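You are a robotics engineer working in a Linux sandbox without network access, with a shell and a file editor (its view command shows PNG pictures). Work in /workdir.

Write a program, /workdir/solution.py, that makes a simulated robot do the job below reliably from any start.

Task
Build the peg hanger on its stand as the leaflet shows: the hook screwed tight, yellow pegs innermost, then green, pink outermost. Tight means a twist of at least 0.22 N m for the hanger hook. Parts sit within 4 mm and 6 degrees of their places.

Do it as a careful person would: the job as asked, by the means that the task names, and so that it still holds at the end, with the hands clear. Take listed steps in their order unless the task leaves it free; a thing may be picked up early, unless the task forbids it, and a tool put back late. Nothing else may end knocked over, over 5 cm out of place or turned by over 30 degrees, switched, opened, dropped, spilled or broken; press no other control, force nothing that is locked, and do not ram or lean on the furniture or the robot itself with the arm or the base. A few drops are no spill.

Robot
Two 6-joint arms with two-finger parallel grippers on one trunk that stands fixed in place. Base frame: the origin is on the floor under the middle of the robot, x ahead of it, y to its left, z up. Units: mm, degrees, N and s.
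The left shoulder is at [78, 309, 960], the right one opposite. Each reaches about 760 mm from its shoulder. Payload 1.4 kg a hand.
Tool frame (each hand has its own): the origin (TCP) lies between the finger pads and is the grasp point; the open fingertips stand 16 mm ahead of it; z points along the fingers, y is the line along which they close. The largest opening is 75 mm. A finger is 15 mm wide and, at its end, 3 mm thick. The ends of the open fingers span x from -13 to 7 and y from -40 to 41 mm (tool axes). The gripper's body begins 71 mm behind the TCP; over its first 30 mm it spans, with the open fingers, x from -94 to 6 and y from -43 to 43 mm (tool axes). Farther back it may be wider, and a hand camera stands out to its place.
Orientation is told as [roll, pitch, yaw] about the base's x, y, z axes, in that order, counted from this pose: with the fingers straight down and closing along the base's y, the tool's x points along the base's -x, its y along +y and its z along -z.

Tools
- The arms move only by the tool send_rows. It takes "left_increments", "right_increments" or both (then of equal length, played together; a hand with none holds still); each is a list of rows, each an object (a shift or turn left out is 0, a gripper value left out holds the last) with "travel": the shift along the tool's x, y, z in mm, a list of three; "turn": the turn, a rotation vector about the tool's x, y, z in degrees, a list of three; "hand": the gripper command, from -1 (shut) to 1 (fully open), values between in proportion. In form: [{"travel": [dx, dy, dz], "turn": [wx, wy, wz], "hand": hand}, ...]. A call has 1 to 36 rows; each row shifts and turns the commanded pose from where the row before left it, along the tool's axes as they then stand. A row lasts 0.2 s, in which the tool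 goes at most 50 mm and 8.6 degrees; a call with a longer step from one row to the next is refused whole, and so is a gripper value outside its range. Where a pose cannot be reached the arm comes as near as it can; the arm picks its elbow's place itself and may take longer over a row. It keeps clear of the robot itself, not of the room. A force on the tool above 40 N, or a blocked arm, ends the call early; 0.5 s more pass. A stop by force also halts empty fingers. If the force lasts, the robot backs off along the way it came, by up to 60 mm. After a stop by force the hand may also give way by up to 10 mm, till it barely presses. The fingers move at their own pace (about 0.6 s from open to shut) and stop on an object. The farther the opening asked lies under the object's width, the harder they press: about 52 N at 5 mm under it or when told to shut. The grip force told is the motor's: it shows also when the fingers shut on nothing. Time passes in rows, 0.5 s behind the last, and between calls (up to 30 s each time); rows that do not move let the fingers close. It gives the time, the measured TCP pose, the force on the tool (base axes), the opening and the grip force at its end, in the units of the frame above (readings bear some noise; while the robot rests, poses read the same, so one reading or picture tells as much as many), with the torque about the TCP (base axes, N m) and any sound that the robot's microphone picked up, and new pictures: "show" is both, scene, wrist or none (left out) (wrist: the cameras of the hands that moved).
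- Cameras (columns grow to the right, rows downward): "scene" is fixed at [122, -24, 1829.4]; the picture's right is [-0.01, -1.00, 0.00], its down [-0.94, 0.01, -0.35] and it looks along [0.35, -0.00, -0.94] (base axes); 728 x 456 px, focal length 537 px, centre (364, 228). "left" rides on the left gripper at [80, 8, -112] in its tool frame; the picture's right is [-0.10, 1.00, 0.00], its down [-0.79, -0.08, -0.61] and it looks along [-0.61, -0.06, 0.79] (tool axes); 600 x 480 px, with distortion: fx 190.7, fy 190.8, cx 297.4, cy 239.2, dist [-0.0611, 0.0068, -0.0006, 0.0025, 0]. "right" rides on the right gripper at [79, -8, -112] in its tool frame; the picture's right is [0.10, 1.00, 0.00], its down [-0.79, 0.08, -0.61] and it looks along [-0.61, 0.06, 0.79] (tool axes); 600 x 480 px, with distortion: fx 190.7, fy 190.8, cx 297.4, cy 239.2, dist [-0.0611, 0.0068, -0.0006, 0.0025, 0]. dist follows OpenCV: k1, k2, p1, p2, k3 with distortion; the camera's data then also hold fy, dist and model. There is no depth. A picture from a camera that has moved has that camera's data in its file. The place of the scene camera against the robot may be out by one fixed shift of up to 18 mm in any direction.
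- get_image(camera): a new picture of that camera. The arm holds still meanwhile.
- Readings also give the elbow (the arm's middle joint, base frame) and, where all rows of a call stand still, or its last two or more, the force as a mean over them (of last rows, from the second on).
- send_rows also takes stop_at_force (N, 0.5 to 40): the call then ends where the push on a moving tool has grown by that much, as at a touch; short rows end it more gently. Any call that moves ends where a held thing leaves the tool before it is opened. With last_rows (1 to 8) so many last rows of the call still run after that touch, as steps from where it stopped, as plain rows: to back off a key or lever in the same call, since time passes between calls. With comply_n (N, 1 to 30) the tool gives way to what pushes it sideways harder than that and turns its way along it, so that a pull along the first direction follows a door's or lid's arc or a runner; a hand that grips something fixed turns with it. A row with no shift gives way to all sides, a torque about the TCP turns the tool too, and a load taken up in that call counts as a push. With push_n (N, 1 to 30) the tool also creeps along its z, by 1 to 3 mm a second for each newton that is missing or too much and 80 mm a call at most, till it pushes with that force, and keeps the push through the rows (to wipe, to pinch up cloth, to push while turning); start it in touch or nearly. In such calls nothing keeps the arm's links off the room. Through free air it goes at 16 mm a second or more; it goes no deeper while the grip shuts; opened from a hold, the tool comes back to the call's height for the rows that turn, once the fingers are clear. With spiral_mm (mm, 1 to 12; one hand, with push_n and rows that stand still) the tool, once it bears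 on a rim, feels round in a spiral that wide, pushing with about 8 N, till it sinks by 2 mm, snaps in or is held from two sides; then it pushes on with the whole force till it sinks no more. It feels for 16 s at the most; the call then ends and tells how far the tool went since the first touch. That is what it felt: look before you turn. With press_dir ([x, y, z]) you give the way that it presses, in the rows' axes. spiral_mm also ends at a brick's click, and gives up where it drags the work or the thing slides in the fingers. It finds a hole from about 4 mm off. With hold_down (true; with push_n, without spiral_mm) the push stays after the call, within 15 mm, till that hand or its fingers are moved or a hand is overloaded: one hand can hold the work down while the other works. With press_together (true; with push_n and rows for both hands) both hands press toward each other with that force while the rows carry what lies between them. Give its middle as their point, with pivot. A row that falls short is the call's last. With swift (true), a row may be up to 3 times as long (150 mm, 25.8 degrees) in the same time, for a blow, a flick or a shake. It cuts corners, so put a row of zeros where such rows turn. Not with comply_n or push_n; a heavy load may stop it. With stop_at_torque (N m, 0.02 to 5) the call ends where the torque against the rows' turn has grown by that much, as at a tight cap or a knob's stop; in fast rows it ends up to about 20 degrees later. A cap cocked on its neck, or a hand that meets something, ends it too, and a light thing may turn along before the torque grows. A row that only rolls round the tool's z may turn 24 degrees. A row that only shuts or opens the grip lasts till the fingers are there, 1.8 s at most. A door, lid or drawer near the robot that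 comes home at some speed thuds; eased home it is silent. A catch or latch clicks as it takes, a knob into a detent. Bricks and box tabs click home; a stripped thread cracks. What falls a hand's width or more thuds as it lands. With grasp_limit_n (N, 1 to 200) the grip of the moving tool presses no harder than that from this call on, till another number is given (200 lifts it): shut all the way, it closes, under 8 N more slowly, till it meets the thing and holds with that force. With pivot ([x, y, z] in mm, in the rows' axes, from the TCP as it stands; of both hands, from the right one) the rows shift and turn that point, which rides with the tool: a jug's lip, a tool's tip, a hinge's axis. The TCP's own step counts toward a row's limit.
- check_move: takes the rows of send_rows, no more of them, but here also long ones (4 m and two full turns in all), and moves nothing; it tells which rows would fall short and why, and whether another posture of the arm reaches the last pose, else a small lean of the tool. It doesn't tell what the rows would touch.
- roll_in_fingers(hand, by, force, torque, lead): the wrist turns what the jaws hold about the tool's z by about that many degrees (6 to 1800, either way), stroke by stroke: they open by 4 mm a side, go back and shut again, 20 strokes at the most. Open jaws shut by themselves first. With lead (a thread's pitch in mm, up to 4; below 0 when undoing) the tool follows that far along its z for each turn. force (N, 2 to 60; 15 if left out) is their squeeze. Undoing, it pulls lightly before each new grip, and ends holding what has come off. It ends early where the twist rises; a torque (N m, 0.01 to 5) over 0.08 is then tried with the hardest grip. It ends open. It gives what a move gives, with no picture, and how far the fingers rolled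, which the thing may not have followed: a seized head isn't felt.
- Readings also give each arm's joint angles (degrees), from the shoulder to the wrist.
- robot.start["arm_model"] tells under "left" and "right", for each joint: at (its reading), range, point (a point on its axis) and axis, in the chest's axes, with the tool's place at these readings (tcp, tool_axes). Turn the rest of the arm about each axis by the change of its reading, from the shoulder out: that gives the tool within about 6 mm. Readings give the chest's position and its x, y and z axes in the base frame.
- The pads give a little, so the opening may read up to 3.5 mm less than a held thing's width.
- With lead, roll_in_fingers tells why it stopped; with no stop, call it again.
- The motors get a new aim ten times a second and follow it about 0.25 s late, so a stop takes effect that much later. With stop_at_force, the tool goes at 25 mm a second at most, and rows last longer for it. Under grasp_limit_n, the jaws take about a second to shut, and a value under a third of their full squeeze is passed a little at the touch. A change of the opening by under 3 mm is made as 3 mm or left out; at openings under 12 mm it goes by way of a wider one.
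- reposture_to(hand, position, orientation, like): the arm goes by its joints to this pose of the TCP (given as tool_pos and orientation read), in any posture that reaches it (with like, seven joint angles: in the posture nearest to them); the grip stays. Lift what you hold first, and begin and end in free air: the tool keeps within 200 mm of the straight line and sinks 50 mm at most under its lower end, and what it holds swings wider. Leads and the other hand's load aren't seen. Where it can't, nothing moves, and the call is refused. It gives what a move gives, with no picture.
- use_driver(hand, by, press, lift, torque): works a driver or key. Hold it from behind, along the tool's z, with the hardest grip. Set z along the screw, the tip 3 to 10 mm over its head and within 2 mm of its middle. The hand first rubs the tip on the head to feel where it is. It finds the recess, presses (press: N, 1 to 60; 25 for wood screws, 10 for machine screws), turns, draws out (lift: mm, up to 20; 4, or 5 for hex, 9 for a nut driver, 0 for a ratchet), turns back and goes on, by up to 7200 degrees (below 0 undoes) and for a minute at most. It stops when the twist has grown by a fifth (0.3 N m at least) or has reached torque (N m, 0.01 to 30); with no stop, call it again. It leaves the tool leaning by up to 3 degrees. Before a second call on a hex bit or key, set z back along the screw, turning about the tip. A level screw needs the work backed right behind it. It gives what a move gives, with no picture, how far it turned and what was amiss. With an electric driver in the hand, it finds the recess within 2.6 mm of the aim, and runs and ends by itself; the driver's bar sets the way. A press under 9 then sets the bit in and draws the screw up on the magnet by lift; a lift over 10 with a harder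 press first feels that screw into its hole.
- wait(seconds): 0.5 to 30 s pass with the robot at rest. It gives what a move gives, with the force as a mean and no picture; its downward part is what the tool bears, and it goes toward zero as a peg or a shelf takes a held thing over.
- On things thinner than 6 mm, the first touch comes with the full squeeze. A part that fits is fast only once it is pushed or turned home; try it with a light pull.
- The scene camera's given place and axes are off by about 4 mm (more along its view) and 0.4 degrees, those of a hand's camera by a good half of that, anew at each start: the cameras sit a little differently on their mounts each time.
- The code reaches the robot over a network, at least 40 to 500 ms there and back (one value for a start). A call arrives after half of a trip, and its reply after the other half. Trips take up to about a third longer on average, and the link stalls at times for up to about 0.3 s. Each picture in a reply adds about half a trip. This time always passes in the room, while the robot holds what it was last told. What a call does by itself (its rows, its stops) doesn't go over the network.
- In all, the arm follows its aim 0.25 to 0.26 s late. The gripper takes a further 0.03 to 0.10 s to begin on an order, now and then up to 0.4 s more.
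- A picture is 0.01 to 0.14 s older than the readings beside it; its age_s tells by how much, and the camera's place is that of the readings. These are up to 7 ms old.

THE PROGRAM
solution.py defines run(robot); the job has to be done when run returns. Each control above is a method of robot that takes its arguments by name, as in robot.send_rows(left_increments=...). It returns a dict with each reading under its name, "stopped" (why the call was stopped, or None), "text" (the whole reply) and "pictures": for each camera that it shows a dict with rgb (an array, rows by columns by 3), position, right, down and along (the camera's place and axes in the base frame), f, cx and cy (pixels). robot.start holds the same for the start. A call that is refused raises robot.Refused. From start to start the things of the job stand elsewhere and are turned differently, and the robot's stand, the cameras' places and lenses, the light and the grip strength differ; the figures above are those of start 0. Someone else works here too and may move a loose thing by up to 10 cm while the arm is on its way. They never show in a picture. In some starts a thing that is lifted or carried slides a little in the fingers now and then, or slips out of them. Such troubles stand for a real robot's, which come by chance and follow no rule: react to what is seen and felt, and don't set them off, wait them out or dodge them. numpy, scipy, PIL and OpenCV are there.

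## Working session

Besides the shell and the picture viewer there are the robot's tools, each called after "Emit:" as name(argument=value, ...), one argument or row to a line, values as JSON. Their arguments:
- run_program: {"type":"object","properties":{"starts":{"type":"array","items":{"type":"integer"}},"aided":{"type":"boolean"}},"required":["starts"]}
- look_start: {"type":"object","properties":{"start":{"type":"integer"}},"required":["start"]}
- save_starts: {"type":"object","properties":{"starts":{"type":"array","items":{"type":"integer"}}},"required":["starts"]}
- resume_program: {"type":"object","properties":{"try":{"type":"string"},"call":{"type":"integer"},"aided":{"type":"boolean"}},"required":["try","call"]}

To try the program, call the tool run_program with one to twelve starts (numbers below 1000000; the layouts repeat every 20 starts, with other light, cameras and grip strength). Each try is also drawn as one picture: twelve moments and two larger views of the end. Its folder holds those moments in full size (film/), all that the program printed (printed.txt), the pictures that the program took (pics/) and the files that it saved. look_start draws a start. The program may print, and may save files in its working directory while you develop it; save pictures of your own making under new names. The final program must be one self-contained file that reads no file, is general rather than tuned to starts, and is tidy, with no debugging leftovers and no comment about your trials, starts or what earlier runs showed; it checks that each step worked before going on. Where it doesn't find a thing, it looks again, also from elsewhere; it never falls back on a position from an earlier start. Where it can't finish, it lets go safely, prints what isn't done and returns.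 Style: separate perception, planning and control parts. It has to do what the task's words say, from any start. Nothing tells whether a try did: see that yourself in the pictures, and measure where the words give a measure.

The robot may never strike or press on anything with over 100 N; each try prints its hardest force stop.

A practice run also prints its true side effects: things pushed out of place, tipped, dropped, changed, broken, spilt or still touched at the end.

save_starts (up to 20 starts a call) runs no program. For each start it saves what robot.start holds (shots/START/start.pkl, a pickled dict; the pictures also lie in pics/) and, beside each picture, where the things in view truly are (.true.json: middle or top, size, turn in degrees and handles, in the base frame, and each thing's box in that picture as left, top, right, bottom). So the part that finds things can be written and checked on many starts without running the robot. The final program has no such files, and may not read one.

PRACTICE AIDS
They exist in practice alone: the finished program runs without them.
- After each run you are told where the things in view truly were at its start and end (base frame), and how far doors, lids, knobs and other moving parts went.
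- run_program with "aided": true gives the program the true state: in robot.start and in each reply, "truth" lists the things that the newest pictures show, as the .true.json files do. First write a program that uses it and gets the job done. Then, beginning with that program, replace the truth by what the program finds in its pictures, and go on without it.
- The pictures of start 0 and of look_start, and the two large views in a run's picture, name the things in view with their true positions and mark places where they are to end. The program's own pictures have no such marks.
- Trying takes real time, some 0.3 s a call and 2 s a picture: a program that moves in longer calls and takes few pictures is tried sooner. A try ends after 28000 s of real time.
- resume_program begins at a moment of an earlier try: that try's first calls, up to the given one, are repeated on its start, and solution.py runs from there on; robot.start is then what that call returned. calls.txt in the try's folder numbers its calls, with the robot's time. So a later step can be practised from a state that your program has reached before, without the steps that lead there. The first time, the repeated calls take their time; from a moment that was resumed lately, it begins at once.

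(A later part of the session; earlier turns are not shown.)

```bash
cd /workdir && cat src/c_perception.py src/d_world.py
```

```text
# ======================================================================================
# Perception
# ======================================================================================

RANDOM = np.random.default_rng(0)
GOOD_FIT = 0.55
RESTING = np.array([1, 1, 0, 0, 0, 1.0])


def spread(shift, turn):
    return np.array([shift] * 3 + [turn] * 3, float)


class View:
    """One picture with its lens, its edges and its colours; it is placed once a thing on the table was measured in it."""

    def __init__(self, camera, picture):
        self.camera, self.placed = camera, False
        self.image = picture["rgb"].astype(np.float32)
        self.size = np.array(self.image.shape[1::-1])
        self.focal = np.array([picture["f"], picture.get("fy", picture["f"])])
        self.middle = np.array([picture["cx"], picture["cy"]]) - 0.5
        self.distortion = np.array(picture.get("dist", np.zeros(5)), float)
        axes = np.array([picture["right"], picture["down"], picture["along"]]).T
        self.told = self.pose = pose(nearest_rotation(axes), picture["position"])
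        self.smooth = cv2.GaussianBlur(self.image, (0, 0), 0.9)
        self.edge_distance = self.edge_distances()
        self.colours = self.classify(self.table_colour())

    def project(self, points):
        local = apply(inverse(self.pose), points)
        flat = np.clip(local[..., :2] / np.maximum(local[..., 2:], 1), -2.2, 2.2)
        x, y = flat[..., 0], flat[..., 1]
        r = x * x + y * y
        k1, k2, p1, p2, k3 = self.distortion
        gain = 1 + r * (k1 + r * (k2 + r * k3))
        bent = [x * gain + 2 * p1 * x * y + p2 * (r + 2 * x * x), y * gain + p1 * (r + 2 * y * y) + 2 * p2 * x * y]
        return np.stack(bent, -1) * self.focal + self.middle

    def shows(self, points):
        local, pixels = apply(inverse(self.pose), points), self.project(points)
        return ((local[..., 2] > 20) & (norm(local[..., :2]) < 2.1 * local[..., 2])
                & (pixels > 5).all(-1) & (pixels < self.size - 6).all(-1))

    def on_level(self, pixels, height):
        """Where the rays through these pixels meet a level plane; those that miss it go far off."""
        lens = np.array([[self.focal[0], 0, self.middle[0]], [0, self.focal[1], self.middle[1]], [0, 0, 1]])
        flat = cv2.undistortPointsIter(pixels.reshape(-1, 1, 2).astype(float), lens, self.distortion, None, None,
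                                       (3, 30, 1e-8)).reshape(-1, 2)
        rays = np.c_[flat, np.ones(len(flat))] @ self.pose[:3, :3].T
        return self.pose[:3, 3] + rays * ((height - self.pose[2, 3]) / np.minimum(rays[:, 2], -1e-3))[:, None]

    def cells(self, points):
        """Row and column of each point."""
        pixels = np.clip(self.project(points) + 0.5, 0, self.size - 1).astype(int)
        return pixels[..., 1], pixels[..., 0]

    def edge_distances(self):
        """For eight directions, how far each pixel is from an edge that faces that way."""
        gx, gy = cv2.Sobel(self.smooth, cv2.CV_32F, 1, 0), cv2.Sobel(self.smooth, cv2.CV_32F, 0, 1)
        channel = (gx * gx + gy * gy).argmax(2)[..., None]
        gx, gy = (np.take_along_axis(g, channel, 2)[..., 0] for g in (gx, gy))
        edges = cv2.Canny(gx.astype(np.int16), gy.astype(np.int16), 22, 40, L2gradient=True) > 0
        angle = np.arctan2(gy, gx)
        return np.stack([cv2.distanceTransform((~edges | (np.abs(np.sin(angle - k * np.pi / 8)) > 0.36)).astype(np.uint8),
                                               cv2.DIST_L2, 3) for k in range(8)])

    def table_colour(self):
        grid = np.stack(np.meshgrid(*np.linspace(*TABLE_AREA, 70).T, [TABLE]), -1).reshape(-1, 3)
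        colours = self.smooth[self.cells(grid[self.shows(grid)])]
        red, green, blue = np.log(colours + 4).T
        beige = colours[(np.abs(red - green - 0.12) < 0.14) & (np.abs(blue - green + 0.3) < 0.17) & (green > 4)]
        return np.median(beige, axis=0) if len(beige) > 20 else np.array([160.0, 142, 110])

    def classify(self, table):
        """Masks of the parts' colours, judged against the table's so that the light drops out."""
        red, green, blue = np.moveaxis(np.log((self.smooth + 4) / (table + 4)), 2, 0)
        reddish, bluish = red - green, blue - green
        return {"blue": (reddish < -0.11) & (bluish > 0.34),
                "pink": (reddish > 0.28) & (bluish > 0.12),
                "green": (reddish < -0.3) & (bluish < 0.05),
                "yellow": (np.abs(reddish - 0.05) < 0.2) & (bluish < -0.45 - np.maximum(reddish - 0.12, 0) * 4),
                "wood": (reddish > 0.15) & (bluish < 0.05) & (bluish > -0.65),
                "white": (np.abs(reddish + 0.03) < 0.11) & (np.abs(bluish - 0.17) < 0.115) & (green > -0.55)}

    def seek_edges(self, pixels, normals, reach):
        """For each pixel, how far along its normal the likeliest edge lies, and whether there is one."""
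        steps = np.arange(-reach - 1, reach + 1.01, 0.5)
        line = pixels[:, None] + steps[None, :, None] * normals[:, None]
        along = (normals[:, ::-1] * (1, -1))[:, None]
        profile = sum(cv2.remap(self.image, (line + side * along).astype(np.float32), None, cv2.INTER_CUBIC,
                                borderMode=cv2.BORDER_REPLICATE) for side in (-0.7, 0, 0.7)) / 3
        slope = norm(profile[:, 2:] - profile[:, :-2]) / np.sqrt(3)
        before, here, after, steps = slope[:, :-2], slope[:, 1:-1], slope[:, 2:], steps[2:-2]
        score = ((here >= before) & (here > after) & (here > 3)) * np.sqrt(here) * np.exp(-0.5 * (steps / (0.6 * reach)) ** 2)
        best = np.arange(len(pixels)), score.argmax(1)
        fine = 0.25 * (before - after)[best] / np.minimum((before - 2 * here + after)[best], -1e-6)
        return steps[best[1]] + fine, score[best] > 0


@dataclass
class Fit:
    """A part's pose in a picture; pull is the twist by which the guess held it back.

    Quality is the share of its edges that agree, seen the share that is in sight, and evidence their length.
    """
    pose: np.ndarray
    pull: np.ndarray
    covariance: np.ndarray
    quality: float
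    seen: float
    evidence: float

    def beats(self, other, margin):
        return self.quality > other.quality + margin + 5 / self.evidence


@dataclass
class Features:
    """What a picture should show of a part, in the part's frame: edges, points within, and points just outside."""
    points: np.ndarray
    normals: np.ndarray
    weights: np.ndarray
    outer: np.ndarray
    core: np.ndarray
    halo: np.ndarray
    seen: float


def octant(normals):
    return np.round(np.arctan2(normals[..., 1], normals[..., 0]) * 8 / np.pi).astype(int) % 8


class Matcher:
    """Fits one part's shape to one picture, among bodies that may hide it."""

    def __init__(self, view, part, colour, screens, alike=()):
        self.view, self.part, self.body, self.mask = view, part, part.body, view.colours[colour]
        self.eye, self.screens, self.alike = view.pose[:3, 3], screens, alike
        self.shaded = 0.75 if colour == "white" and view.camera != "scene" else 0.5

    def unhidden(self, points, screens=None):
        """Which of these points are in the picture and behind no other body."""
        clear = self.view.shows(points)
        rays = points - self.eye
        for body, place, grow in self.screens if screens is None else screens:
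            centre = apply(place, body.centre) - self.eye
            nearest = np.clip(rays @ centre / (rays ** 2).sum(1), 0, 1)[:, None] * rays
            near = np.flatnonzero(clear & (norm(nearest - centre) < body.radius + grow))
            if len(near):
                back = inverse(place)
                clear[near] = ~body.hides(apply(back, self.eye), apply(back, points[near]), grow)
        return clear

    def features(self, place):
        eye = apply(inverse(place), self.eye)
        points, tangents = self.body.outline(eye)
        front = ~self.body.hides(eye, points, -0.15)
        points, tangents = points[front], tangents[front]
        clear = self.unhidden(apply(place, points))
        points, tangents = points[clear], tangents[clear]
        run = self.view.project(apply(place, points + 0.1 * tangents)) - self.view.project(apply(place, points))
        weights = np.minimum(2, norm(run) * 10 * self.body.step / 3)
        core = self.body.core[self.unhidden(apply(place, self.body.core))]
        aside = unit(np.cross(points - eye, tangents)) * (norm(points - eye) * 3.5 / self.view.focal[0])[:, None]
        beyond = eye + 8 * (np.vstack([points + aside, points - aside]) - eye)
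        outside = ~self.body.hides(eye, beyond, 0.7)
        beyond = RANDOM.permutation(beyond[outside])[:100]
        halo = eye + (beyond[self.unhidden(apply(place, beyond), self.alike)] - eye) / 8
        return Features(points, unit(run)[:, ::-1] * (-1, 1), weights, outside.reshape(2, -1).any(0), core, halo, clear.mean())

    def coloured(self, points):
        """The share of these points that show the part's colour."""
        return self.mask[self.view.cells(points)].sum(-1) / max(1, points.shape[-2])

    def search(self, place, covariance, features):
        """The best-looking pose within the given uncertainty, by repeated sampling."""
        weights = features.weights
        some = RANDOM.choice(len(weights), min(len(weights), 90), replace=False, p=weights / weights.sum())
        direction = octant(features.normals[some])
        root = np.linalg.cholesky(covariance)
        blur = self.blur(place, covariance)
        draws = np.vstack([np.zeros(6), RANDOM.normal(size=(int(np.clip(150 * blur, 200, 2500)), 6))])
        for shrink in (0.4, 0.25, 0.15, 0.1, 0.06, 0.03):
            cap = np.clip(1.5 * blur * shrink, 2.5, 8)
            twists = draws @ root.T
            turns, origins = (rot(twists[:, 3:]) @ place[:3, :3]).transpose(0, 2, 1), place[:3, 3] + twists[:, None, :3]
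            gaps = self.view.edge_distance[(direction, *self.view.cells(features.points[some] @ turns + origins))]
            cost = (np.minimum(gaps, cap).mean(1) / cap + 0.004 * (draws ** 2).sum(1)
                    + 0.5 * self.coloured(features.halo[:30] @ turns + origins)
                    - 0.5 * self.coloured(features.core[:24] @ turns + origins))
            best = draws[np.argsort(cost)[:15]]
            draws = np.vstack([best, np.repeat(best, 20, 0) + 1.3 * shrink * RANDOM.normal(size=(300, 6))])
        return nudge(place, root @ best[0])

    def slopes(self, place, points):
        """Pixels of these points, and how they move with a twist of the part."""
        pixels = self.view.project(apply(place, points))
        moved = [self.view.project(apply(nudge(place, 0.01 * axis), points)) for axis in np.eye(6)]
        return pixels, np.stack([(other - pixels) / 0.01 for other in moved], -1)

    def blur(self, place, covariance):
        """The uncertainty in pixels."""
        slopes = self.slopes(place, self.body.core[:12])[1]
        return np.sqrt(np.einsum("nij,jk,nik->n", slopes, covariance, slopes).mean())

    def fit(self, guess, covariance):
        """The pose near a guess at which the edges agree best; None if too little is in sight."""
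        place, features = guess, self.features(guess)
        covariance = covariance + 1e-4 * np.eye(6)
        if features.weights.sum() > 8 and self.blur(guess, covariance) > 1:
            place = self.search(guess, covariance, features)
            features = self.features(place)
        points, normals, weights = features.points, features.normals, features.weights
        if weights.sum() <= (8 if features.seen > 0.2 else 25):
            return None
        stiffness = np.linalg.inv(covariance)
        for reach in (2.5, 2, 1.5, 1.5):
            pixels, slopes = self.slopes(place, points)
            offsets, found = self.view.seek_edges(pixels, normals, reach)
            slopes = np.einsum("ni,nij->nj", normals, slopes)
            step, drift = np.zeros(6), between(guess, place)
            for _ in range(4):
                trust = weights * found / (1 + ((offsets - slopes @ step) / (0.35 * reach)) ** 2) / 0.5 ** 2
                information = slopes.T @ (slopes * trust[:, None])
                step = np.linalg.solve(information + stiffness, slopes.T @ (trust * offsets) - stiffness @ drift)
            place = nudge(place, step)
        on_edge = self.view.edge_distance[(octant(normals), *self.view.cells(apply(place, points)))] < 1.5
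        quality = np.average(on_edge & found & (np.abs(offsets - slopes @ step) < 0.9),
                             weights=weights * np.where(features.outer, 1, 0.35))
        if len(features.core) > 3:
            quality *= min(1, self.shaded + self.coloured(apply(place, features.core)))
        if len(features.halo) > 8:
            quality *= min(1, 1.2 - self.coloured(apply(place, features.halo)))
        information += 1e-3 * np.eye(6)
        drift = between(guess, place)
        unbiased = np.linalg.solve(information, stiffness @ drift)
        return Fit(place, unbiased, np.linalg.inv(information) + self.shape_doubt(place), quality, features.seen, weights.sum())

    def unmistaken(self, fit):
        """The fit, or a clearly better one in a pose that looks much like it."""
        for place in [fit.pose @ other for other in self.part.lookalikes] if fit.quality < 0.8 else ():
            other = self.fit(place, self.leeway(place))
            fit = other if other and other.seen > 0.5 and other.beats(fit, 0.04) else fit
        return fit

    def contrast(self, place):
        """How sharply the picture changes across the part's edges if it has this pose."""
        features = self.features(place)
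        pixels, aside = self.view.project(apply(place, features.points)), 0.7 * features.normals
        sides = cv2.remap(self.view.smooth, np.float32([pixels + aside, pixels - aside]), None, cv2.INTER_LINEAR)
        return np.average(np.sqrt(norm(sides[0] - sides[1])), weights=features.weights)

    def shape_doubt(self, place):
        """Covariance that stays however many edges agree, as shading and shape shift them all alike."""
        ray = apply(place, self.body.centre) - self.eye
        pixel = norm(ray) / self.view.focal[0]
        sideways, turn = 0.12 + 0.2 * pixel, 0.002 + 0.3 * pixel / self.body.radius
        sigma = np.array([sideways, sideways, sideways + 0.7 * turn * norm(ray)] + [turn / RAD] * 3)
        root = carried(-place[:3, :3] @ self.body.centre) @ turned(facing(ray)) * sigma
        return root @ root.T

    def hunt(self, rests, yaws, claimed, area, tries):
        """Fits of the part wherever its colour shows on the table outside the claimed bodies, best first."""
        mask = cv2.morphologyEx(self.mask.astype(np.uint8), cv2.MORPH_OPEN, np.ones((2, 2)))
        pixels = np.argwhere(mask)[:, ::-1]
        guesses, scores = [], []
        for rest in rests if len(pixels) else ():
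            middle = apply(rest, self.body.core).mean(0)
            spots = self.view.on_level(RANDOM.permutation(pixels)[:20000], TABLE + middle[2])
< truncated lines 273-381 >
....4 * np.eye(6)), 0.92 * self.PLAY)
            self.belief.loosen(self.offsets, [0.004 * np.sqrt(travel)] * 6)
        self.joints = joints

    def gravity(self, joints):
        """The torque of the arm's own weight about each joint, N m."""
        tool, points, axes = self.linkage.chain(joints)
        centres = np.array([points[1:3].mean(0), points[2:4].mean(0), points[4], apply(tool, np.array([-35, 0, -90]))])
        moments = np.cross(centres[None] - points[:, None], -0.0098 * Z) @ axes[..., None]
        return (moments[..., 0] * self.MASSES * self.CARRIED_BY).sum(1)

    def bend(self, joints):
        """By how much the links stand off the motors' angles."""
        mean = self.belief.mean
        return mean[self.offsets] + mean[self.sag] * self.gravity(joints)

    def base(self):
        foot = pose(position=self.linkage.base)
        return nudge(foot, self.belief.mean[self.footing]) @ inverse(foot)

    def chain(self, joints):
        tool, points, _ = self.linkage.chain(joints + self.bend(joints))
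        base = self.base()
        return base @ tool, apply(base, points)

    def tool(self):
        """The tool's pose now and its Jacobian on the belief."""
        angles = self.joints + self.bend(self.joints) + self.belief.mean[self.play]
        tool, slopes, rows = self.base() @ self.linkage.forward(angles), self.linkage.jacobian(angles), self.belief.rows
        return tool, (rows(self.offsets, slopes) + rows(self.play, slopes)
                      + rows(self.sag, slopes * self.gravity(self.joints))
                      + rows(self.footing, carried(tool[:3, 3] - self.linkage.base)))

    def attached(self, place, block):
        """Pose and Jacobian of something fixed to the tool, whose own error is in this block."""
        tool, jacobian = self.tool()
        place = tool @ nudge(place, self.belief.mean[block])
        return place, carried(place[:3, 3] - tool[:3, 3]) @ jacobian + self.belief.rows(block, turned(tool))

    def rough_joints(self, tools):
        return self.linkage.backward(inverse(self.base()) @ tools) - self.belief.mean[self.offsets]

    def joints_for(self, tool):
        """The motor angles that truly put the tool there."""
        angles = self.linkage.backward(inverse(self.base()) @ tool)
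        return angles - self.bend(angles - self.belief.mean[self.offsets])

    def bodies(self, joints=None, opening=None):
        tool, points = self.chain(self.joints if joints is None else joints)
        hand = gripper(self.opening if opening is None else opening)
        return [(body, tool @ place) for body, place in hand] + links(points)


@dataclass(eq=False)
class Thing:
    """One real thing; its place is in its holder's tool frame while it is held.  Home: seen to be right in its seat."""
    part: Part
    colour: str
    block: slice
    place: np.ndarray = None
    holder: Limb = None
    seat: "Seat" = None
    home: bool = False
    loose: bool = True

    def __str__(self):
        return f"{self.colour} {self.part.name}"


@dataclass(eq=False)
class Seat:
    """A place for a part on another thing: its poses there, how deep it goes in, its leading point,
    and how far it has to be screwed on before it stays."""
    base: Thing
    poses: list
    depth: float
    tip: np.ndarray
    screw: float = 0


class World:
    """What is known of the robot and the things on the table."""

    def __init__(self, start):
        self.belief = Belief()
        self.limbs = {side: Limb(side, start, self.belief) for side in ("left", "right")}
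        self.scene_error = self.belief.add(spread(11, 0.4))
        self.things = []

    def new(self, part, colour, loose=True):
        self.things.append(Thing(part, colour, self.belief.add(np.zeros(6)), loose=loose))
        return self.things[-1]

    def known(self, *left_out):
        return [thing for thing in self.things if thing.place is not None and thing not in left_out]

    def locate(self, thing):
        if thing.holder:
            return thing.holder.attached(thing.place, thing.block)
        return nudge(thing.place, self.belief.mean[thing.block]), self.belief.rows(thing.block, np.eye(6))

    def pose(self, thing):
        return self.locate(thing)[0] if thing.holder else nudge(thing.place, self.belief.mean[thing.block])

    def grip(self, thing):
        """A held thing's pose in the tool frame."""
        return nudge(thing.place, self.belief.mean[thing.block])

    def put(self, thing, place, sigma, like=None, holder=None):
        """Sets a thing's pose, as uncertain as the given (pose, Jacobian) that it hangs on, and sigma more."""
        jacobian = np.zeros((6, len(self.belief.mean)))
        if like:
            jacobian = carried(place[:3, 3] - like[0][:3, 3]) @ like[1]
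        if holder:
            tool, of_tool = holder.tool()
            jacobian = turned(tool).T @ (jacobian - carried(place[:3, 3] - tool[:3, 3]) @ of_tool)
            place = inverse(tool) @ place
        thing.place, thing.holder, thing.seat, thing.home, self.belief.mean[thing.block] = place, holder, None, False, 0
        self.belief.redefine(thing.block, jacobian, sigma)

    def held_by(self, limb):
        return next((thing for thing in self.things if thing.holder is limb), None)

    def view(self, camera, picture):
        view = View(camera, picture)
        if camera in self.limbs:
            limb = self.limbs[camera]
            limb.note(limb.linkage.backward(view.told @ inverse(limb.mount)))
        return view

    def camera(self, view):
        if view.camera in self.limbs:
            limb = self.limbs[view.camera]
            return limb.attached(limb.mount, limb.mount_error)
        return nudge(view.told, self.belief.mean[self.scene_error]), self.belief.rows(self.scene_error, np.eye(6))

    def matcher(self, view, thing):
        view.pose = self.camera(view)[0]
        screens = [(other.part.body, self.pose(other), -0.15) for other in self.known(thing)]
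        for side, limb in self.limbs.items():
            bodies = limb.bodies()
            screens += [(*body, 1.5) for body in bodies[:3]] if side == view.camera else [(*body, 6) for body in bodies]
        alike = [(other.part.body, self.pose(other), 2) for other in self.known(thing) if other.colour == thing.colour]
        return Matcher(view, thing.part, thing.colour, screens, alike)

    def relation(self, view, thing):
        """A thing's pose, and the Jacobian of its twist as the camera would see it."""
        (place, of_thing), (camera, of_camera) = self.locate(thing), self.camera(view)
        return place, of_thing - carried(place[:3, 3] - camera[:3, 3]) @ of_camera

    def mishap(self, thing, sigma):
        """The covariance of a shift of a thing at rest or, along the tool's axes, of a held one between the pads."""
        if not thing.holder:
            return np.diag(np.square(sigma))
        tool = thing.holder.tool()[0]
        root = carried(self.pose(thing)[:3, 3] - apply(tool, 10 * Z)) @ turned(tool) * sigma
        return root @ root.T

    def measure(self, view, thing, shift=None):
        """Updates the belief by the thing's look in a picture.  True: seen; False: not there; None: no telling.

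        With a shift that it may have had, the thing is sought that far; else it counts only where it was expected.
        """
        place, jacobian = self.relation(view, thing)
        expected, matcher = self.belief.spread_of(jacobian), self.matcher(view, thing)
        if not view.shows(apply(place, thing.part.body.core)).any():
            return None
        fit = matcher.fit(place, 2 * expected + np.diag(spread(0.5, 0.5) ** 2))
        for reach, doubtful in ((0.3, 0.75), (1, 0.68), (1, 0.6), (4, GOOD_FIT)) if shift is not None else ():
            if fit and fit.quality < doubtful:
                wide = matcher.fit(place, 2 * expected + reach * self.mishap(thing, shift))
                fit = wide if wide and wide.beats(fit, 0.02 + 0.03 * reach) else fit
        if shift is not None and fit and not (thing.holder or thing.seat):
            fit = matcher.unmistaken(fit)
        TRACE(view, thing, fit, place, expected)
        if fit is None or fit.quality < (0.8 if thing.holder else 1) * GOOD_FIT:
            return False if fit and fit.seen > 0.45 and shift is not None else None
        return self.absorb(view, thing, fit, shift)

    def absorb(self, view, thing, fit, shift=KNOCK):
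        """Takes in a fit; one far off what was expected means that the thing, or else the hand, has shifted."""
        place, jacobian = self.relation(view, thing)
        moved = between(place, fit.pose)
        surprise = moved + fit.pull
        if surprise @ np.linalg.solve(self.belief.spread_of(jacobian) + fit.covariance, surprise) > (18 if shift is None else 25):
            if shift is None:
                return None
            if thing.holder:
                axes = turned(thing.holder.tool()[0])
                self.belief.covariance[thing.block, thing.block] += axes.T @ self.mishap(thing, shift) @ axes
            elif norm(moved[3:]) > 90:
                self.put(thing, fit.pose, spread(10, 5))
                return self.absorb(view, thing, fit)
            elif thing.loose:
                self.jostle(thing, spread(norm(moved[:3]) + 0.5, norm(moved[3:]) + 0.5))
                if thing.seat and thing.seat.base.seat:
                    self.jostle(thing.seat.base, spread(0.3, 2))
            if view.camera in self.limbs and not (thing.holder or view.placed):
                self.belief.loosen(self.limbs[view.camera].play, 3 * Limb.PLAY)
        self.belief.update(jacobian, surprise, fit.covariance)
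        view.placed |= not thing.holder
        return True

    def discover(self, view, things, rests, area=TABLE_AREA):
        """Hunts a picture for things of one kind that have no known place."""
        missing = [thing for thing in things if thing.place is None]
        if not missing:
            return
        part, colour = missing[0].part, missing[0].colour
        claimed = [(other.part.body, self.pose(other), 8 if other.part is LEAFLET else 4) for other in self.known()
                   if other.colour == colour or other.part is LEAFLET]
        yaws = np.arange(0, 360 / part.symmetry, np.clip(800 / part.body.radius, 8, 20))
        matcher = self.matcher(view, missing[0])
        for fit in matcher.hunt(rests, yaws, claimed, area, 6 + 3 * len(missing)):
            place = laid(rests, fit.pose, view.pose[:3, 3])
            if missing and fit.quality > GOOD_FIT + 0.05 and fit.seen > 0.5 and self.vacant(part, place):
                thing = missing.pop(0)
                self.put(thing, place, RESTING * spread(30, 30) + spread(0.5, 0.3))
                self.absorb(view, thing, fit)

    def square_up(self, view, stand):
        """Finds how the stand's tenon is turned, which only a close picture tells."""
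        (place, jacobian), matcher = self.locate(stand), Matcher(view, TENON, stand.colour, [])
        view.pose, jacobian[5] = self.camera(view)[0], 0
        place = max((place @ at(yaw=yaw) for yaw in range(-45, 45, 2)), key=matcher.contrast)
        self.put(stand, place, (0, 0, 0, 0, 0, 4), (place, jacobian))

    def misfit(self, thing, seat):
        """How far the thing is from its place at the seat's mouth, and the Jacobian of that."""
        (place, of_thing), (base, of_base) = self.locate(thing), self.locate(seat.base)
        point, home = (apply(frame, seat.tip + seat.depth * Z) for frame in (place, base @ seat.poses[0]))
        return point - home, (carried(point - place[:3, 3]) @ of_thing - carried(home - base[:3, 3]) @ of_base)[:3]

    def judge(self, thing):
        """Notes whether a thing sits in its seat, straight and all the way down; if so, each of the two tells of the other."""
        miss, jacobian = self.misfit(thing, thing.seat)
        tilt = lean(inverse(self.pose(thing.seat.base)) @ self.pose(thing))
        thing.home = norm(miss[:2]) < 4 and miss[2] < 4.5 and tilt < 8
        LOG("JUDGE", thing, miss, tilt, thing.home)
        if thing.home:
            self.belief.update(jacobian, -miss, np.diag([0.6, 0.6, 1.2]) ** 2)

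    def occupant(self, seat):
        return next((thing for thing in self.things if thing.seat is seat), None)

    def filled(self, seat):
        return any(thing.seat is seat and thing.home for thing in self.things)

    def stack(self, thing):
        """A thing and all that sits on it."""
        return [thing] + [rider for other in self.things if other.seat and other.seat.base is thing for rider in self.stack(other)]

    def forget(self, thing):
        for rider in self.stack(thing):
            rider.place = rider.seat = rider.holder = None

    def expect(self, view, things, seat):
        """Looks whether one of these things whose place is unknown is in this seat."""
        thing = next((thing for thing in things if thing.place is None), None)
        if thing is None or seat.base.place is None or self.occupant(seat):
            return
        for local in seat.poses[::3]:
            self.put(thing, self.pose(seat.base) @ local, (1.2, 1.2, 0.6, 1.5, 1.5, 3), self.locate(seat.base))
            if self.measure(view, thing):
                thing.seat = seat
                return self.judge(thing)
            self.forget(thing)

    def read_holes(self, view, seats, pegs):
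        """Looks which colour of peg is in each of these seats."""
        for seat in (seat for seat in seats if seat.base.place is not None):
            view.pose = self.camera(view)[0]
            head = view.cells(apply(self.pose(seat.base) @ seat.poses[0], PEG.body.core * (1, 1, 0)))
            colour = max(PEG_COLOURS, key=lambda name: view.colours[name][head].mean())
            if view.colours[colour][head].mean() > 0.4:
                self.expect(view, [peg for peg in pegs if peg.colour == colour], seat)

    def jostle(self, thing, sigma, pivot=np.zeros(3)):
        """Notes that a thing may have shifted, with all that sits on it, about this point of it."""
        pivot = apply(self.pose(thing), pivot)
        slopes = sum(self.belief.rows(rider.block, carried(self.pose(rider)[:3, 3] - pivot).T) for rider in self.stack(thing))
        self.belief.covariance += slopes.T @ np.diag(np.square(sigma)) @ slopes

    def vacant(self, part, place):
        core = apply(place, part.body.core)
        return all((other.part.body.distance(apply(inverse(self.pose(other)), core)) < 0).mean() < 0.2
                   for other in self.known())


def laid(rests, place, eye):
    """The nearest way of resting on the table, slid along the line of sight."""
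    rest = max(rests, key=lambda rest: rest[2, :3] @ place[2, :3])
    ray = place[:3, 3] - eye
    spot = place[:3, 3] + ray * (TABLE + rest[2, 3] - place[2, 3]) / ray[2]
    return pose(rot(yaw_of(place @ inverse(rest)) * Z) @ rest[:3, :3], spot)


def TRACE(*arguments):
    pass
```

```bash
cd /workdir && cat src/e_planning.py
```

```text
# ======================================================================================
# Planning
# ======================================================================================

FULL_OPENING = 75.0
JOINT_MARGIN = 3.5


@dataclass(eq=False)
class Grasp:
    """The tool's pose in a part's frame, the part's width there, and how good a hold that is.

    The plain grasps are a thinner set for searches over many places.
    """
    tool: np.ndarray
    width: float
    worth: float
    plain: bool = False

    @property
    def opening(self):
        return min(FULL_OPENING, self.width + (20 if self.width > 30 else 13))


def pinches(point, width, worth, bites, yaws, plain=True, tilts=range(-180, 180, 5)):
    """Grasps that close on a point across the part's z; a bite is how far the tips reach past it."""
    return [Grasp(at(*point, yaw + half) @ pose(rot((180 - tilt) * Y)) @ at(1 + 0.15 * (bite - 4), 0, bite - 16),
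                  width, worth + 0.06 * bite, plain and tilt % 10 in (0, 4) and bite == bites[0])
            for yaw, half, tilt, bite in itertools.product(yaws, (0, 180), tilts, bites)]


def dipped(grasp, depth):
    """The grasp moved along the part's z until the fingertips reach so far below its origin."""
    tips = apply(grasp.tool, np.array([(x, 0, z) for x, z, _ in FINGER_TIP[:2]]))
    return Grasp(shifted(grasp.tool, (-depth - tips[:, 2].min()) * Z), grasp.width, grasp.worth, grasp.plain)


def eye_grasps(tilts):
    """Grasps across the hook's eye and on its faces."""
    return pinches((0, 0, HOOK_EYE), 44, 1, (12,), [90], tilts=tilts) + pinches((0, 0, HOOK_EYE - 2), 7.5, 1, (16,), [0], tilts=tilts)


def part_grasps():
    hub = [grasp for yaw in (0, 90) for x in (-14, 0, 14)
           for grasp in pinches(rot(yaw * Z) @ (x, 0, 18), 52, 1 - abs(x) / 30, (10,), [yaw], x == 0)]
    hub += pinches((0, 0, STUD_TOP - 9), 9.4, -1, (8,), range(0, 180, 30))
    hub += pinches((0, 0, STUD_TOP - 4), 9.4, -1.5, (4, 7), range(0, 180, 10), tilts=range(54, 72, 2))
    arm = [grasp for x in (-64, -57, -50, -43) for grasp in pinches((x, 0, -4), 19.7, 1, (7, 4, 11), [0], x == -57)]
    arm += pinches((RINGS[0], 0, -4), 29.8, 0.2, (7, 9), [0])
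    arm += pinches((RINGS[0], 0, -4), 29.8, -0.1, (7, 9), (-20, -10, 10, 20), tilts=range(-40, 41, 5))
    hook = eye_grasps(range(-60, 61, 5)) + pinches((0, 0, HOOK_EYE), 44, 0, (3,), [90], tilts=range(-110, 111, 5))
    hook += [grasp for x in both(18) for grasp in pinches((x, 0, HOOK_EYE + 4), 7.5, -1, (6,), [0], tilts=(60, 64))]
    hook += [grasp for skew in (-30, -15, 15, 30) for grasp in
             pinches((0, 0, HOOK_EYE + 2), 45.3 - abs(skew) / 12, -1 - abs(skew) / 20, (4 + abs(skew) / 3,), [90 + skew], tilts=(60, 64))]
    peg = [dipped(grasp, depth) for yaw in range(0, 180, 15) for depth in (8, 7)
           for grasp in pinches((0, 0, 0), 22.2, depth / 4 - 1, (5,), [yaw], yaw % 30 == 0 and depth == 8, range(-110, 111, 5))]
    return {HUB: hub, ARM: arm, HOOK: hook, PEG: peg}


GRASPS, TURNING_GRASPS = part_grasps(), eye_grasps([50])


class Obstacles:
    """The table and everything on it, as a cloud of points."""

    def __init__(self, world, bodies=()):
        things = [thing for thing in world.known() if not thing.holder]
        clouds = [apply(world.pose(thing), thing.part.body.cloud) for thing in things]
        clouds += [apply(place, body.corners) for body, place in bodies]
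        self.owners = np.repeat([id(thing) for thing in things] + [0] * len(bodies), [len(cloud) for cloud in clouds])
        self.cloud = np.vstack(clouds)
        self.tree = cKDTree(self.cloud)
        self.slabs = [(thing.part.body, inverse(world.pose(thing))) for thing in things if thing.part in (RACK, LEAFLET)]

    def clearance(self, bodies, horizon=25.0, but=None):
        corners = np.vstack([apply(place, body.corners) for body, place in bodies])
        least = min(horizon, corners[:, 2].min() - TABLE, *(body.distance(apply(back, corners)).min() for body, back in self.slabs))
        for body, place in bodies:
            near = np.array(self.tree.query_ball_point(apply(place, body.centre), body.radius + max(least, 0)), int)
            near = near[self.owners[near] != id(but)]
            if len(near):
                least = min(least, body.distance(apply(inverse(place), self.cloud[near])).min())
        return least

    def elbow_room(self, tool, opening, depth, but, least):
        """A score for the space round the gripper there and on its ways in and out."""
        shifts = [0 * Z, 0.6 * way_in(tool)] + [share * way_out(depth, tool) for share in (0.5, 1)]
        bodies = [hand_at(shifted(tool, shift), opening) for shift in shifts]
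        fingers = self.clearance([body for hand in bodies for body in hand[:2]], 5, but)
        if fingers < least:
            return -np.inf
        rest = self.clearance([body for hand in bodies for body in hand[2:]], 15, but)
        return -np.inf if rest < 5 else (fingers - 5) / 3 + (rest - 15) / 15


def hand_at(tool, opening):
    return [(body, tool @ place) for body, place in gripper(opening)]


@functools.cache
def fits(part, grasp):
    """Whether the fingers can shut on the part there, even if a little off, without meeting it elsewhere first."""
    cloud = apply(inverse(grasp.tool), part.body.cloud)
    cloud = np.vstack([cloud + (x, 0, -1.5) for x in both(2.5)])
    gaps = [body.distance(apply(inverse(place), cloud)).min() for body, place in gripper(grasp.width + 2)]
    return min(gaps[:2]) > 0 and min(gaps[2:]) > 3


def way_in(tools):
    """The shift to where an empty hand waits before a grasp and after it: upward and toward the wrist."""
    return 40 * unit(Z - tools[..., :3, 2])


def way_out(depths, tools):
    """The shift that lifts a part straight out of a seat so deep, or off the table."""
    depths = np.asarray(depths, float)[..., None]
    return np.where(depths > 0, (depths + 18) * Z, 1.2 * way_in(tools))


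def ease(limb, tools, depths):
    """A score for working at these tool poses; minus infinity where the arm cannot."""
    scores, tilt = np.full(tools.shape[:-2], -np.inf, np.float32), np.arccos(np.clip(-tools[..., 2, 2], -1, 1)) / RAD
    down = tilt < 85
    low, high = tools[down], tools[down]
    high[:, :3, 3] += way_out(np.broadcast_to(depths, down.shape)[down], low)
    room = np.minimum(*(limb.linkage.room(limb.rough_joints(poses)) for poses in (low, high))) - JOINT_MARGIN
    scores[down] = np.where(room > 0, np.minimum(room, 20) / 25 - np.maximum(tilt[down] - 35, 0) / 40, -np.inf)
    return scores


def headroom(tools):
    """How far the gripper stays above the table at these poses."""
    corners = np.array([(x, 0, z) for x, z, _ in FINGER_TIP[:2]] + [(102, y, -102) for y in both(25)])
    return (tools[..., 2, :3] @ corners.T).min(-1) + tools[..., 2, 3] - TABLE


def free_turn(limb, tool, centre):
    """How many degrees the arm can swing the tool clockwise round an upright axis."""
    room = limb.linkage.room(limb.rough_joints(np.array([swung(tool, centre, -angle) for angle in range(130)])))
    return int(np.cumprod(room > 2).sum())


def lookout(limb, point, heading, tilt):
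    """A tool pose at this point and heading, tilted about as asked, that the arm can take."""
    tilts = sorted(range(0, 75, 5), key=lambda other: abs(other - tilt))
    tools = at(*point, heading) @ np.array([pose(rot((180 - other) * Y)) for other in tilts])
    return tools[np.minimum(limb.linkage.room(limb.rough_joints(tools)), 2 * JOINT_MARGIN).argmax()]


@dataclass
class Station:
    """A pose that a part has or may get: on the table, or in a seat."""
    seat: Seat
    pose: np.ndarray
    thing: Thing = None

    @property
    def depth(self):
        return self.seat.depth if self.seat else 0


@dataclass
class Carry:
    """One pick and place: which hand takes which thing how, and where it brings it."""
    thing: Thing
    limb: Limb
    grasp: Grasp
    goal: Station
    score: float


class Planner:
    LEG_COST, FAIR = 4.5, -3.3

    def __init__(self, world):
        self.world = world

    def stations(self, seat):
        return [Station(seat, self.world.pose(seat.base) @ local) for local in seat.poses]

    @staticmethod
    def table_stations(part, obstacles, rests, step, turn):
        """Ways to lay the part on free places of the table."""
        grid = np.stack(np.meshgrid(*map(np.arange, *TABLE_AREA, (40, step)), [TABLE]), -1).reshape(-1, 3)
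        stations = []
        for rest, yaw in itertools.product(rests, range(0, 360 // (part.symmetry if rests[1:] == [] else 1), turn)):
            base = at(yaw=yaw) @ rest
            points = apply(base, part.body.core[:25]) + grid[:, None]
            gaps = obstacles.tree.query(points, distance_upper_bound=50)[0].min(1)
            inside = ((points[..., :2] > TABLE_AREA[0] + 20) & (points[..., :2] < TABLE_AREA[1] - 150)).all((1, 2))
            stations += [Station(None, shifted(base, spot)) for spot in grid[(gaps > 40) & inside]]
        return stations

    def resting_place(self, limb, thing):
        """A tool pose that lets a held thing down on the table, far from all else and about as it will lie."""
        obstacles, grip, options = Obstacles(self.world), self.world.grip(thing), []
        corners = np.vstack([apply(place, body.corners) for body, place in gripper(limb.opening) + [(thing.part.body, grip)]])
        for x, y, tilt in itertools.product(range(400, 640, 40), range(-480, 481, 40), range(-30, 51, 10)):
            tool = at(x, y, 0, np.arctan2(y - limb.linkage.base[1], x - limb.linkage.base[0]) / RAD) @ pose(rot((180 - tilt) * Y))
            tool[2, 3] = TABLE + 3 - apply(tool, corners)[:, 2].min()
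            gap = obstacles.tree.query(apply(tool, corners[::9]), distance_upper_bound=90)[0].min()
            flat = max(rest[2, :3] @ (tool @ grip)[2, :3] for rest in thing.part.rests)
            options.append((ease(limb, tool[None], 0)[0] + min(gap, 90) / 20 + 4 * flat, tool))
        return max(options, key=lambda option: option[0])[1]

    def plan(self, things, seat, stopovers=(), grip=None):
        """The first carry on the best way to bring one of the things to the seat, or None.

        It tries a single carry, then ways by the stopovers or the table, then ways that turn the thing over.
        """
        part, obstacles, goals = things[0].part, Obstacles(self.world), self.stations(seat)
        plain = [grasp for grasp in GRASPS[part] if grasp.plain]
        best = self.search(obstacles, things, goals, [], [] if grip else GRASPS[part], grip)
        if best is None or best.score < self.FAIR:
            stops = [station for other in stopovers for station in self.stations(other)]
            stops = stops or self.table_stations(part, obstacles, part.rests[:1], 40, 15)
            other = self.search(obstacles, things, goals, stops, plain, grip)
            best = max(filter(None, (best, other)), key=lambda carry: carry.score, default=None)
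        if best is None:
            stops = [station for other in stopovers for station in self.stations(other)]
            best = self.search(obstacles, things, goals, stops + self.table_stations(part, obstacles, part.rests, 80, 30), plain, grip)
        return best

    def search(self, obstacles, things, goals, stops, grasps, grip):
        """Finds the best chain of carries; the room for the gripper is checked only along chains that look best."""
        starts = [Station(thing.seat, self.world.pose(thing), thing) for thing in things]
        stations, grasps, part = starts + goals + stops, grasps + [grip] * bool(grip), things[0].part
        tools = np.array([station.pose for station in stations])[:, None] @ np.array([grasp.tool for grasp in grasps])
        depths = np.array([station.depth for station in stations])[:, None]
        holds = list(itertools.product(self.world.limbs.values(), grasps))
        scores = np.hstack([ease(limb, tools, depths) for limb in self.world.limbs.values()])
        gaps = np.array([-3 if grasp is grip else 1.2 for grasp in grasps])
        scores[np.tile(headroom(tools) < gaps, 2)] = -np.inf
        for index, goal in enumerate(goals, len(starts)):
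            if goal.seat.screw:
                screwed = swung(tools[index], goal.pose[:3, 3], -goal.seat.screw)
                scores[index] += np.hstack([ease(limb, screwed, goal.depth) for limb in self.world.limbs.values()])
                scores[index, [grasp.worth < 0 for _, grasp in holds]] = -np.inf
        if grip:
            held = np.array([grasp is grip and limb is things[0].holder for limb, grasp in holds])
            scores[0], scores[:, [grasp is grip for _, grasp in holds] & ~held] = np.where(held, 0, -np.inf), -np.inf
        usable = np.flatnonzero(np.isfinite(scores).sum(0) > 1)
        scores, holds = scores[:, usable], [holds[index] for index in usable]
        worths = np.array([grasp.worth - self.LEG_COST for _, grasp in holds], np.float32)
        best, checked = None, {(0, hold) for hold in range(len(holds)) if grip}
        for trial in range(900 if holds else 0):
            hope, chain = best_chain(scores, worths, len(starts), len(goals), 4 if stops else 1)
            if hope <= (best.score + 0.003 * trial if best else -np.inf):
                break
            for index, hold in set(chain) - checked:
                station, grasp = stations[index], holds[hold][1]
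                tool = station.pose @ grasp.tool
                if grasp is not grip and not fits(part, grasp):
                    scores[:, hold] = -np.inf
                    break
                room = obstacles.elbow_room(tool, grasp.opening, station.depth, station.thing,
                                            -3 if grasp is grip and not station.seat else 1.2)
                scores[index, hold] += room
                if index >= len(starts) + len(goals) and room < -0.5:
                    scores[index] -= 0.1
                checked.add((index, hold))
            score = sum(scores[index, hold] + worths[hold] / 2 for index, hold in chain)
            if score > (best.score if best else -np.inf):
                best = Carry(stations[chain[0][0]].thing, *holds[chain[0][1]], stations[chain[1][0]], score)
        return best

    def route(self, limb, target, opening=None):
        """Joint waypoints from where the arm is to the target that keep clear of everything."""
        held = self.world.held_by(limb)
        other = next(other for other in self.world.limbs.values() if other is not limb)
        obstacles, start = Obstacles(self.world, other.bodies()), limb.joints

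        def clearance(joints):
            bodies = limb.bodies(joints, opening)
            if held:
                bodies.append((held.part.body, limb.chain(joints)[0] @ self.world.grip(held)))
            return obstacles.clearance(bodies)

        ends = [(limb.chain(joints)[0][:3, 3], clearance(joints)) for joints in (start, target)]

        def shortfall(waypoints, enough):
            worst = 0
            for joints in RANDOM.permutation(spaced(limb.linkage, [start] + waypoints, 10, 5)):
                position = limb.linkage.forward(joints + limb.bend(joints))[:3, 3]
                wanted = min([22] + [gap - 3 + 0.25 * norm(position - end) for end, gap in ends])
                worst = max(worst, wanted - clearance(joints))
                if worst >= enough:
                    break
            return worst

        best, least = None, np.inf
        for waypoints in self.detours(limb, start, target):
            short = shortfall(waypoints, least)
            if short < least:
                best, least = waypoints, short
            if least <= 0:
                break
        return best if least < 12 else None

    @staticmethod
    def detours(limb, start, target):
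        """Ways from start to target: straight, then ever higher and nearer to the arm's base."""
        linkage = limb.linkage

        def over(joints, rise, back):
            tool = linkage.forward(joints)
            inward = unit((linkage.base - tool[:3, 3]) * (1, 1, 0))
            for more in (0, 30, 60, 100):
                tip = rot(0.2 * more * np.cross(Z, inward))
                via = linkage.backward(pose(tip @ tool[:3, :3], tool[:3, 3] + rise * Z + (back + more / 3) * inward))
                if linkage.room(via) > 2:
                    break
            return linkage.within(via, 2)

        yield [target]
        for rise, back in ((30, 0), (70, 0), (30, 80), (110, 0), (70, 80), (160, 40), (20, 160), (110, 160)):
            first, last = over(start, rise, back), over(target, rise, back)
            yield from ([first, target], [last, target], [first, last, target])
            if back:
                yield [over(start, rise, 0), first, last, over(target, rise, 0), target]


def spaced(linkage, waypoints, step, turn):
    """Joint angles along the waypoints, so close that the tool moves about a step or a turn between them."""
    path = []
    for start, end in zip(waypoints, waypoints[1:]):
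        twists = np.array([linkage.jacobian(start + share * (end - start)) @ (end - start) for share in (0, 0.5, 1)])
        count = int(max(norm(twists[:, :3]).max() / step, norm(twists[:, 3:]).max() / turn)) + 1
        path += list(np.linspace(start, end, count + 1)[1:])
    return path


def best_chain(scores, worths, starts, goals, legs):
    """The best score, and its pairs of station and hold, on the way from a start to a goal in so many legs at most.

    The rows of scores are the starts, then the goals, then stops on the way; its columns are the holds.
    """
    value, arrivals, departures = np.full(len(scores), -np.inf, np.float32), [], []
    for _ in range(legs):
        value[:starts], value[starts:starts + goals] = -np.inf, 0
        arriving = scores + value[:, None]
        leaving = scores + (arriving.max(0) + worths)
        value = leaving.max(1)
        arrivals.insert(0, arriving)
        departures.insert(0, leaving)
    station, chain = value[:starts].argmax(), []
    for arriving, leaving in zip(arrivals, departures):
        hold = leaving[station].argmax()
        chain.append((station, hold))
        station = arriving[:, hold].argmax()
        chain.append((station, hold))
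        if station < starts + goals:
            break
    return value[:starts].max(), chain
```

```bash
cd /workdir && cat src/f_control.py
```

```text
# ======================================================================================
# Control
# ======================================================================================

class Setback(Exception):
    """A step did not work; the job looks again and tries anew."""


class Resistance(Setback):
    """A turn has met with the torque at which it was to stop."""


class Hand:
    """Drives one soft arm.  Its joints stick, so fine moves carry a small tremor that dies away."""
    STIFFNESS = np.array([80, 80, 80, 10, 10, 10]) * RAD
    FRICTION = np.array([0.25, 0.2, 0.25, 0.42, 0.55, 0.38])
    FRICTION_PER_LOAD = np.array([0, 0.09, 0.06, 0.25, 0.2, 0])
    TREMOR_SIGNS = np.array([1, 1, -1, -1, -1, 1])

    def __init__(self, robot, world, side):
        self.robot, self.world, self.side = robot, world, side
        self.limb = world.limbs[side]
        self.linkage = self.limb.linkage
        self.aim, self.target = told_pose(robot.start, side), self.limb.joints
        self.reply, self.refuge, self.misses = robot.start, None, np.zeros((0, 6))

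    def take(self, reply):
        self.reply = reply
        NOTE(self, reply)
        for side, limb in self.world.limbs.items():
            limb.note(limb.linkage.backward(told_pose(reply, side)))
            limb.opening = reply[side + "_gripper_width"]
        if reply["stopped"]:
            self.aim, self.target = told_pose(reply, self.side), self.limb.joints
            raise (Resistance if "torque grew" in reply["stopped"] else Setback)(reply["stopped"])
        if "out of reach" in reply["text"]:
            self.anchor()
            raise Setback("the arm fell short")

    def anchor(self):
        """Makes the robot's commanded pose known: the rows only add to it."""
        self.aim, self.target = told_pose(self.reply, self.side), self.limb.joints
        self.take(self.robot.reposture_to(hand=self.side, position=self.reply[self.side + "_tool_pos"],
                                          orientation=self.reply[self.side + "_orientation"],
                                          like=self.reply[self.side + "_joint angles"]))

    def send(self, path, opening=None, **options):
        """Commands these joint angles, one after the other."""
        rows = []
        for joints in path:
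            limits = self.linkage.limits
            goal = self.linkage.forward(np.clip(joints, limits[:, 0] + (1, 1, -3, 1, 1, 1), limits[:, 1] - 1))
            goal = shifted(goal, self.trim(goal[:3, 3]))
            start, twist = self.aim, between(self.aim, goal)
            count = int(max(norm(twist[:3]) / 48, norm(twist[3:]) / 8.3)) + 1
            for share in np.arange(1, count + 1) / count:
                ahead = nudge(start, share * twist)
                step = between(np.eye(4), inverse(self.aim) @ ahead)
                rows.append({"travel": step[:3].tolist(), "turn": step[3:].tolist()})
                self.aim = ahead
        if opening is not None:
            rows[0]["hand"] = 2 * opening / FULL_OPENING - 1
        for first in range(0, len(rows), 36):
            self.take(self.robot.send_rows(**{self.side + "_increments": rows[first:first + 36]}, **options))

    def trembling(self, path, calming=10, strength=1.6):
        """The path with a tremor on it, which fades while the arm stays at its end."""
        sizes = np.r_[np.full(len(path), strength), np.linspace(strength, 0.55, calming), 0]
        path = list(path) + [path[-1]] * (calming + 1)
        tremor = self.TREMOR_SIGNS * (self.FRICTION + self.FRICTION_PER_LOAD * np.abs(self.limb.gravity(self.target)))
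        return [joints + tremor * size * (-1) ** row for row, (joints, size) in enumerate(zip(path, sizes))]

    def tool(self):
        return self.limb.tool()[0]

    def sweep(self, waypoints, opening=None):
        """A quick move through free air that ends slowly."""
        path = spaced(self.linkage, [self.target] + waypoints, 30, 7)
        quick, slow = path[:-1], spaced(self.linkage, ([self.target] + path)[-2:], 6, 2)
        self.target = waypoints[-1]
        self.send(quick + self.trembling(slow, 7), opening)
        miss = self.correct()
        if norm(miss[:3]) > 15 or norm(miss[3:]) > 3:
            self.misses = self.misses[1:]
            self.anchor()
            raise Setback("the arm did not get there")

    def correct(self):
        """At rest in free air: gives the twist that is missing to the target, and allows for it from now on."""
        tool = self.linkage.forward(self.limb.joints)
        miss, trim = between(tool, self.linkage.forward(self.target)), self.trim(tool[:3, 3])
        LOG("  miss", self.side, miss, trim, self.target)
        self.misses = np.vstack([np.r_[tool[:3, 3], np.clip(miss[:3] + trim, -8, 8)], self.misses])
        return miss

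    def trim(self, position):
        """The shift of the command that makes up for the misses noted lately near this position."""
        weights = 0.75 ** np.arange(len(self.misses)) * np.exp(-0.5 * (norm(self.misses[:, :3] - position) / 70) ** 2)
        return weights @ self.misses[:, 3:] / (weights.sum() + 0.9)

    def line(self, goal, step, wobble):
        start = self.limb.chain(self.target)[0]
        twist = between(start, goal)
        count = int(1.3 * max(norm(twist[:3]), 2 * norm(twist[3:])) / step) + 1
        tools = [shifted(nudge(start, twist * np.sin(row / count * np.pi / 2)), wobble * np.sqrt(row / count) * rot(50 * row * Z) @ X)
                 for row in range(1, count)]
        return [self.limb.joints_for(tool) for tool in tools + [goal]]

    def glide(self, goal, step=4.0, force=0.0, calming=10, wobble=0.0):
        """A straight move that ends slowly; it may spiral round its line and may end pressing down with a force."""
        path = self.line(goal, step, wobble)
        if self.linkage.room(path[-1]) < min(-1, self.linkage.room(self.target) - 1):
            raise Setback("the arm does not reach that far")
        self.target = path[-1]
        self.send(self.trembling(path + [self.pressing(self.target, force)] * bool(force), calming))

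    def turn(self, centre, angle, force, stop_at_torque=None):
        """Swings the tool round an upright axis while it presses down; with no torque to stop at, it trembles."""
        start, count = self.limb.chain(self.target)[0], int(abs(angle) / 3) + 1
        path = [self.limb.joints_for(swung(start, centre, angle * (row + 1) / count)) for row in range(count)]
        self.target, path = path[-1], [self.pressing(joints, force) for joints in path]
        if stop_at_torque:
            self.send(path, stop_at_torque=stop_at_torque)
        else:
            self.send(self.trembling(path, 7))

    def pressing(self, joints, force):
        """The command, a little past these angles, at which the tool bears down with this force."""
        return joints - self.linkage.jacobian(joints)[2] * force / RAD / 1000 / self.STIFFNESS

    def settle(self, goal, across, upright, point=None, tries=3):
        """Brings the tool, or a point that it carries, to rest at the goal in free air."""
        point = goal[:3, 3] if point is None else point
        for _ in range(tries):
            self.glide(goal, 8)
            miss = carried(point - goal[:3, 3]) @ self.correct()
            if norm(miss[:2]) < across and abs(miss[2]) < upright:
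                return

    def withdraw(self):
        """Goes straight back to where the hand was last in free air."""
        self.glide(self.limb.chain(self.linkage.within(self.refuge, 1))[0], 7, calming=3)
        self.refuge = None

    def relax(self):
        """Takes all load off the arm where it stands."""
        self.target = self.limb.joints
        self.send(self.trembling([self.target], 4, 0.9))

    def fingers(self, opening):
        self.send([self.target] * 5, opening)

    def grasp(self, width):
        """Shuts the fingers and tells whether they hold something so wide."""
        self.fingers(0)
        LOG("shut", self.limb.opening, width)
        return -4 < self.limb.opening - width < 2.5

    def view(self):
        return self.world.view(self.side, self.robot.get_image(camera=self.side)["pictures"][self.side])


def LOG(*arguments):
    pass


def NOTE(*arguments):
    pass
```

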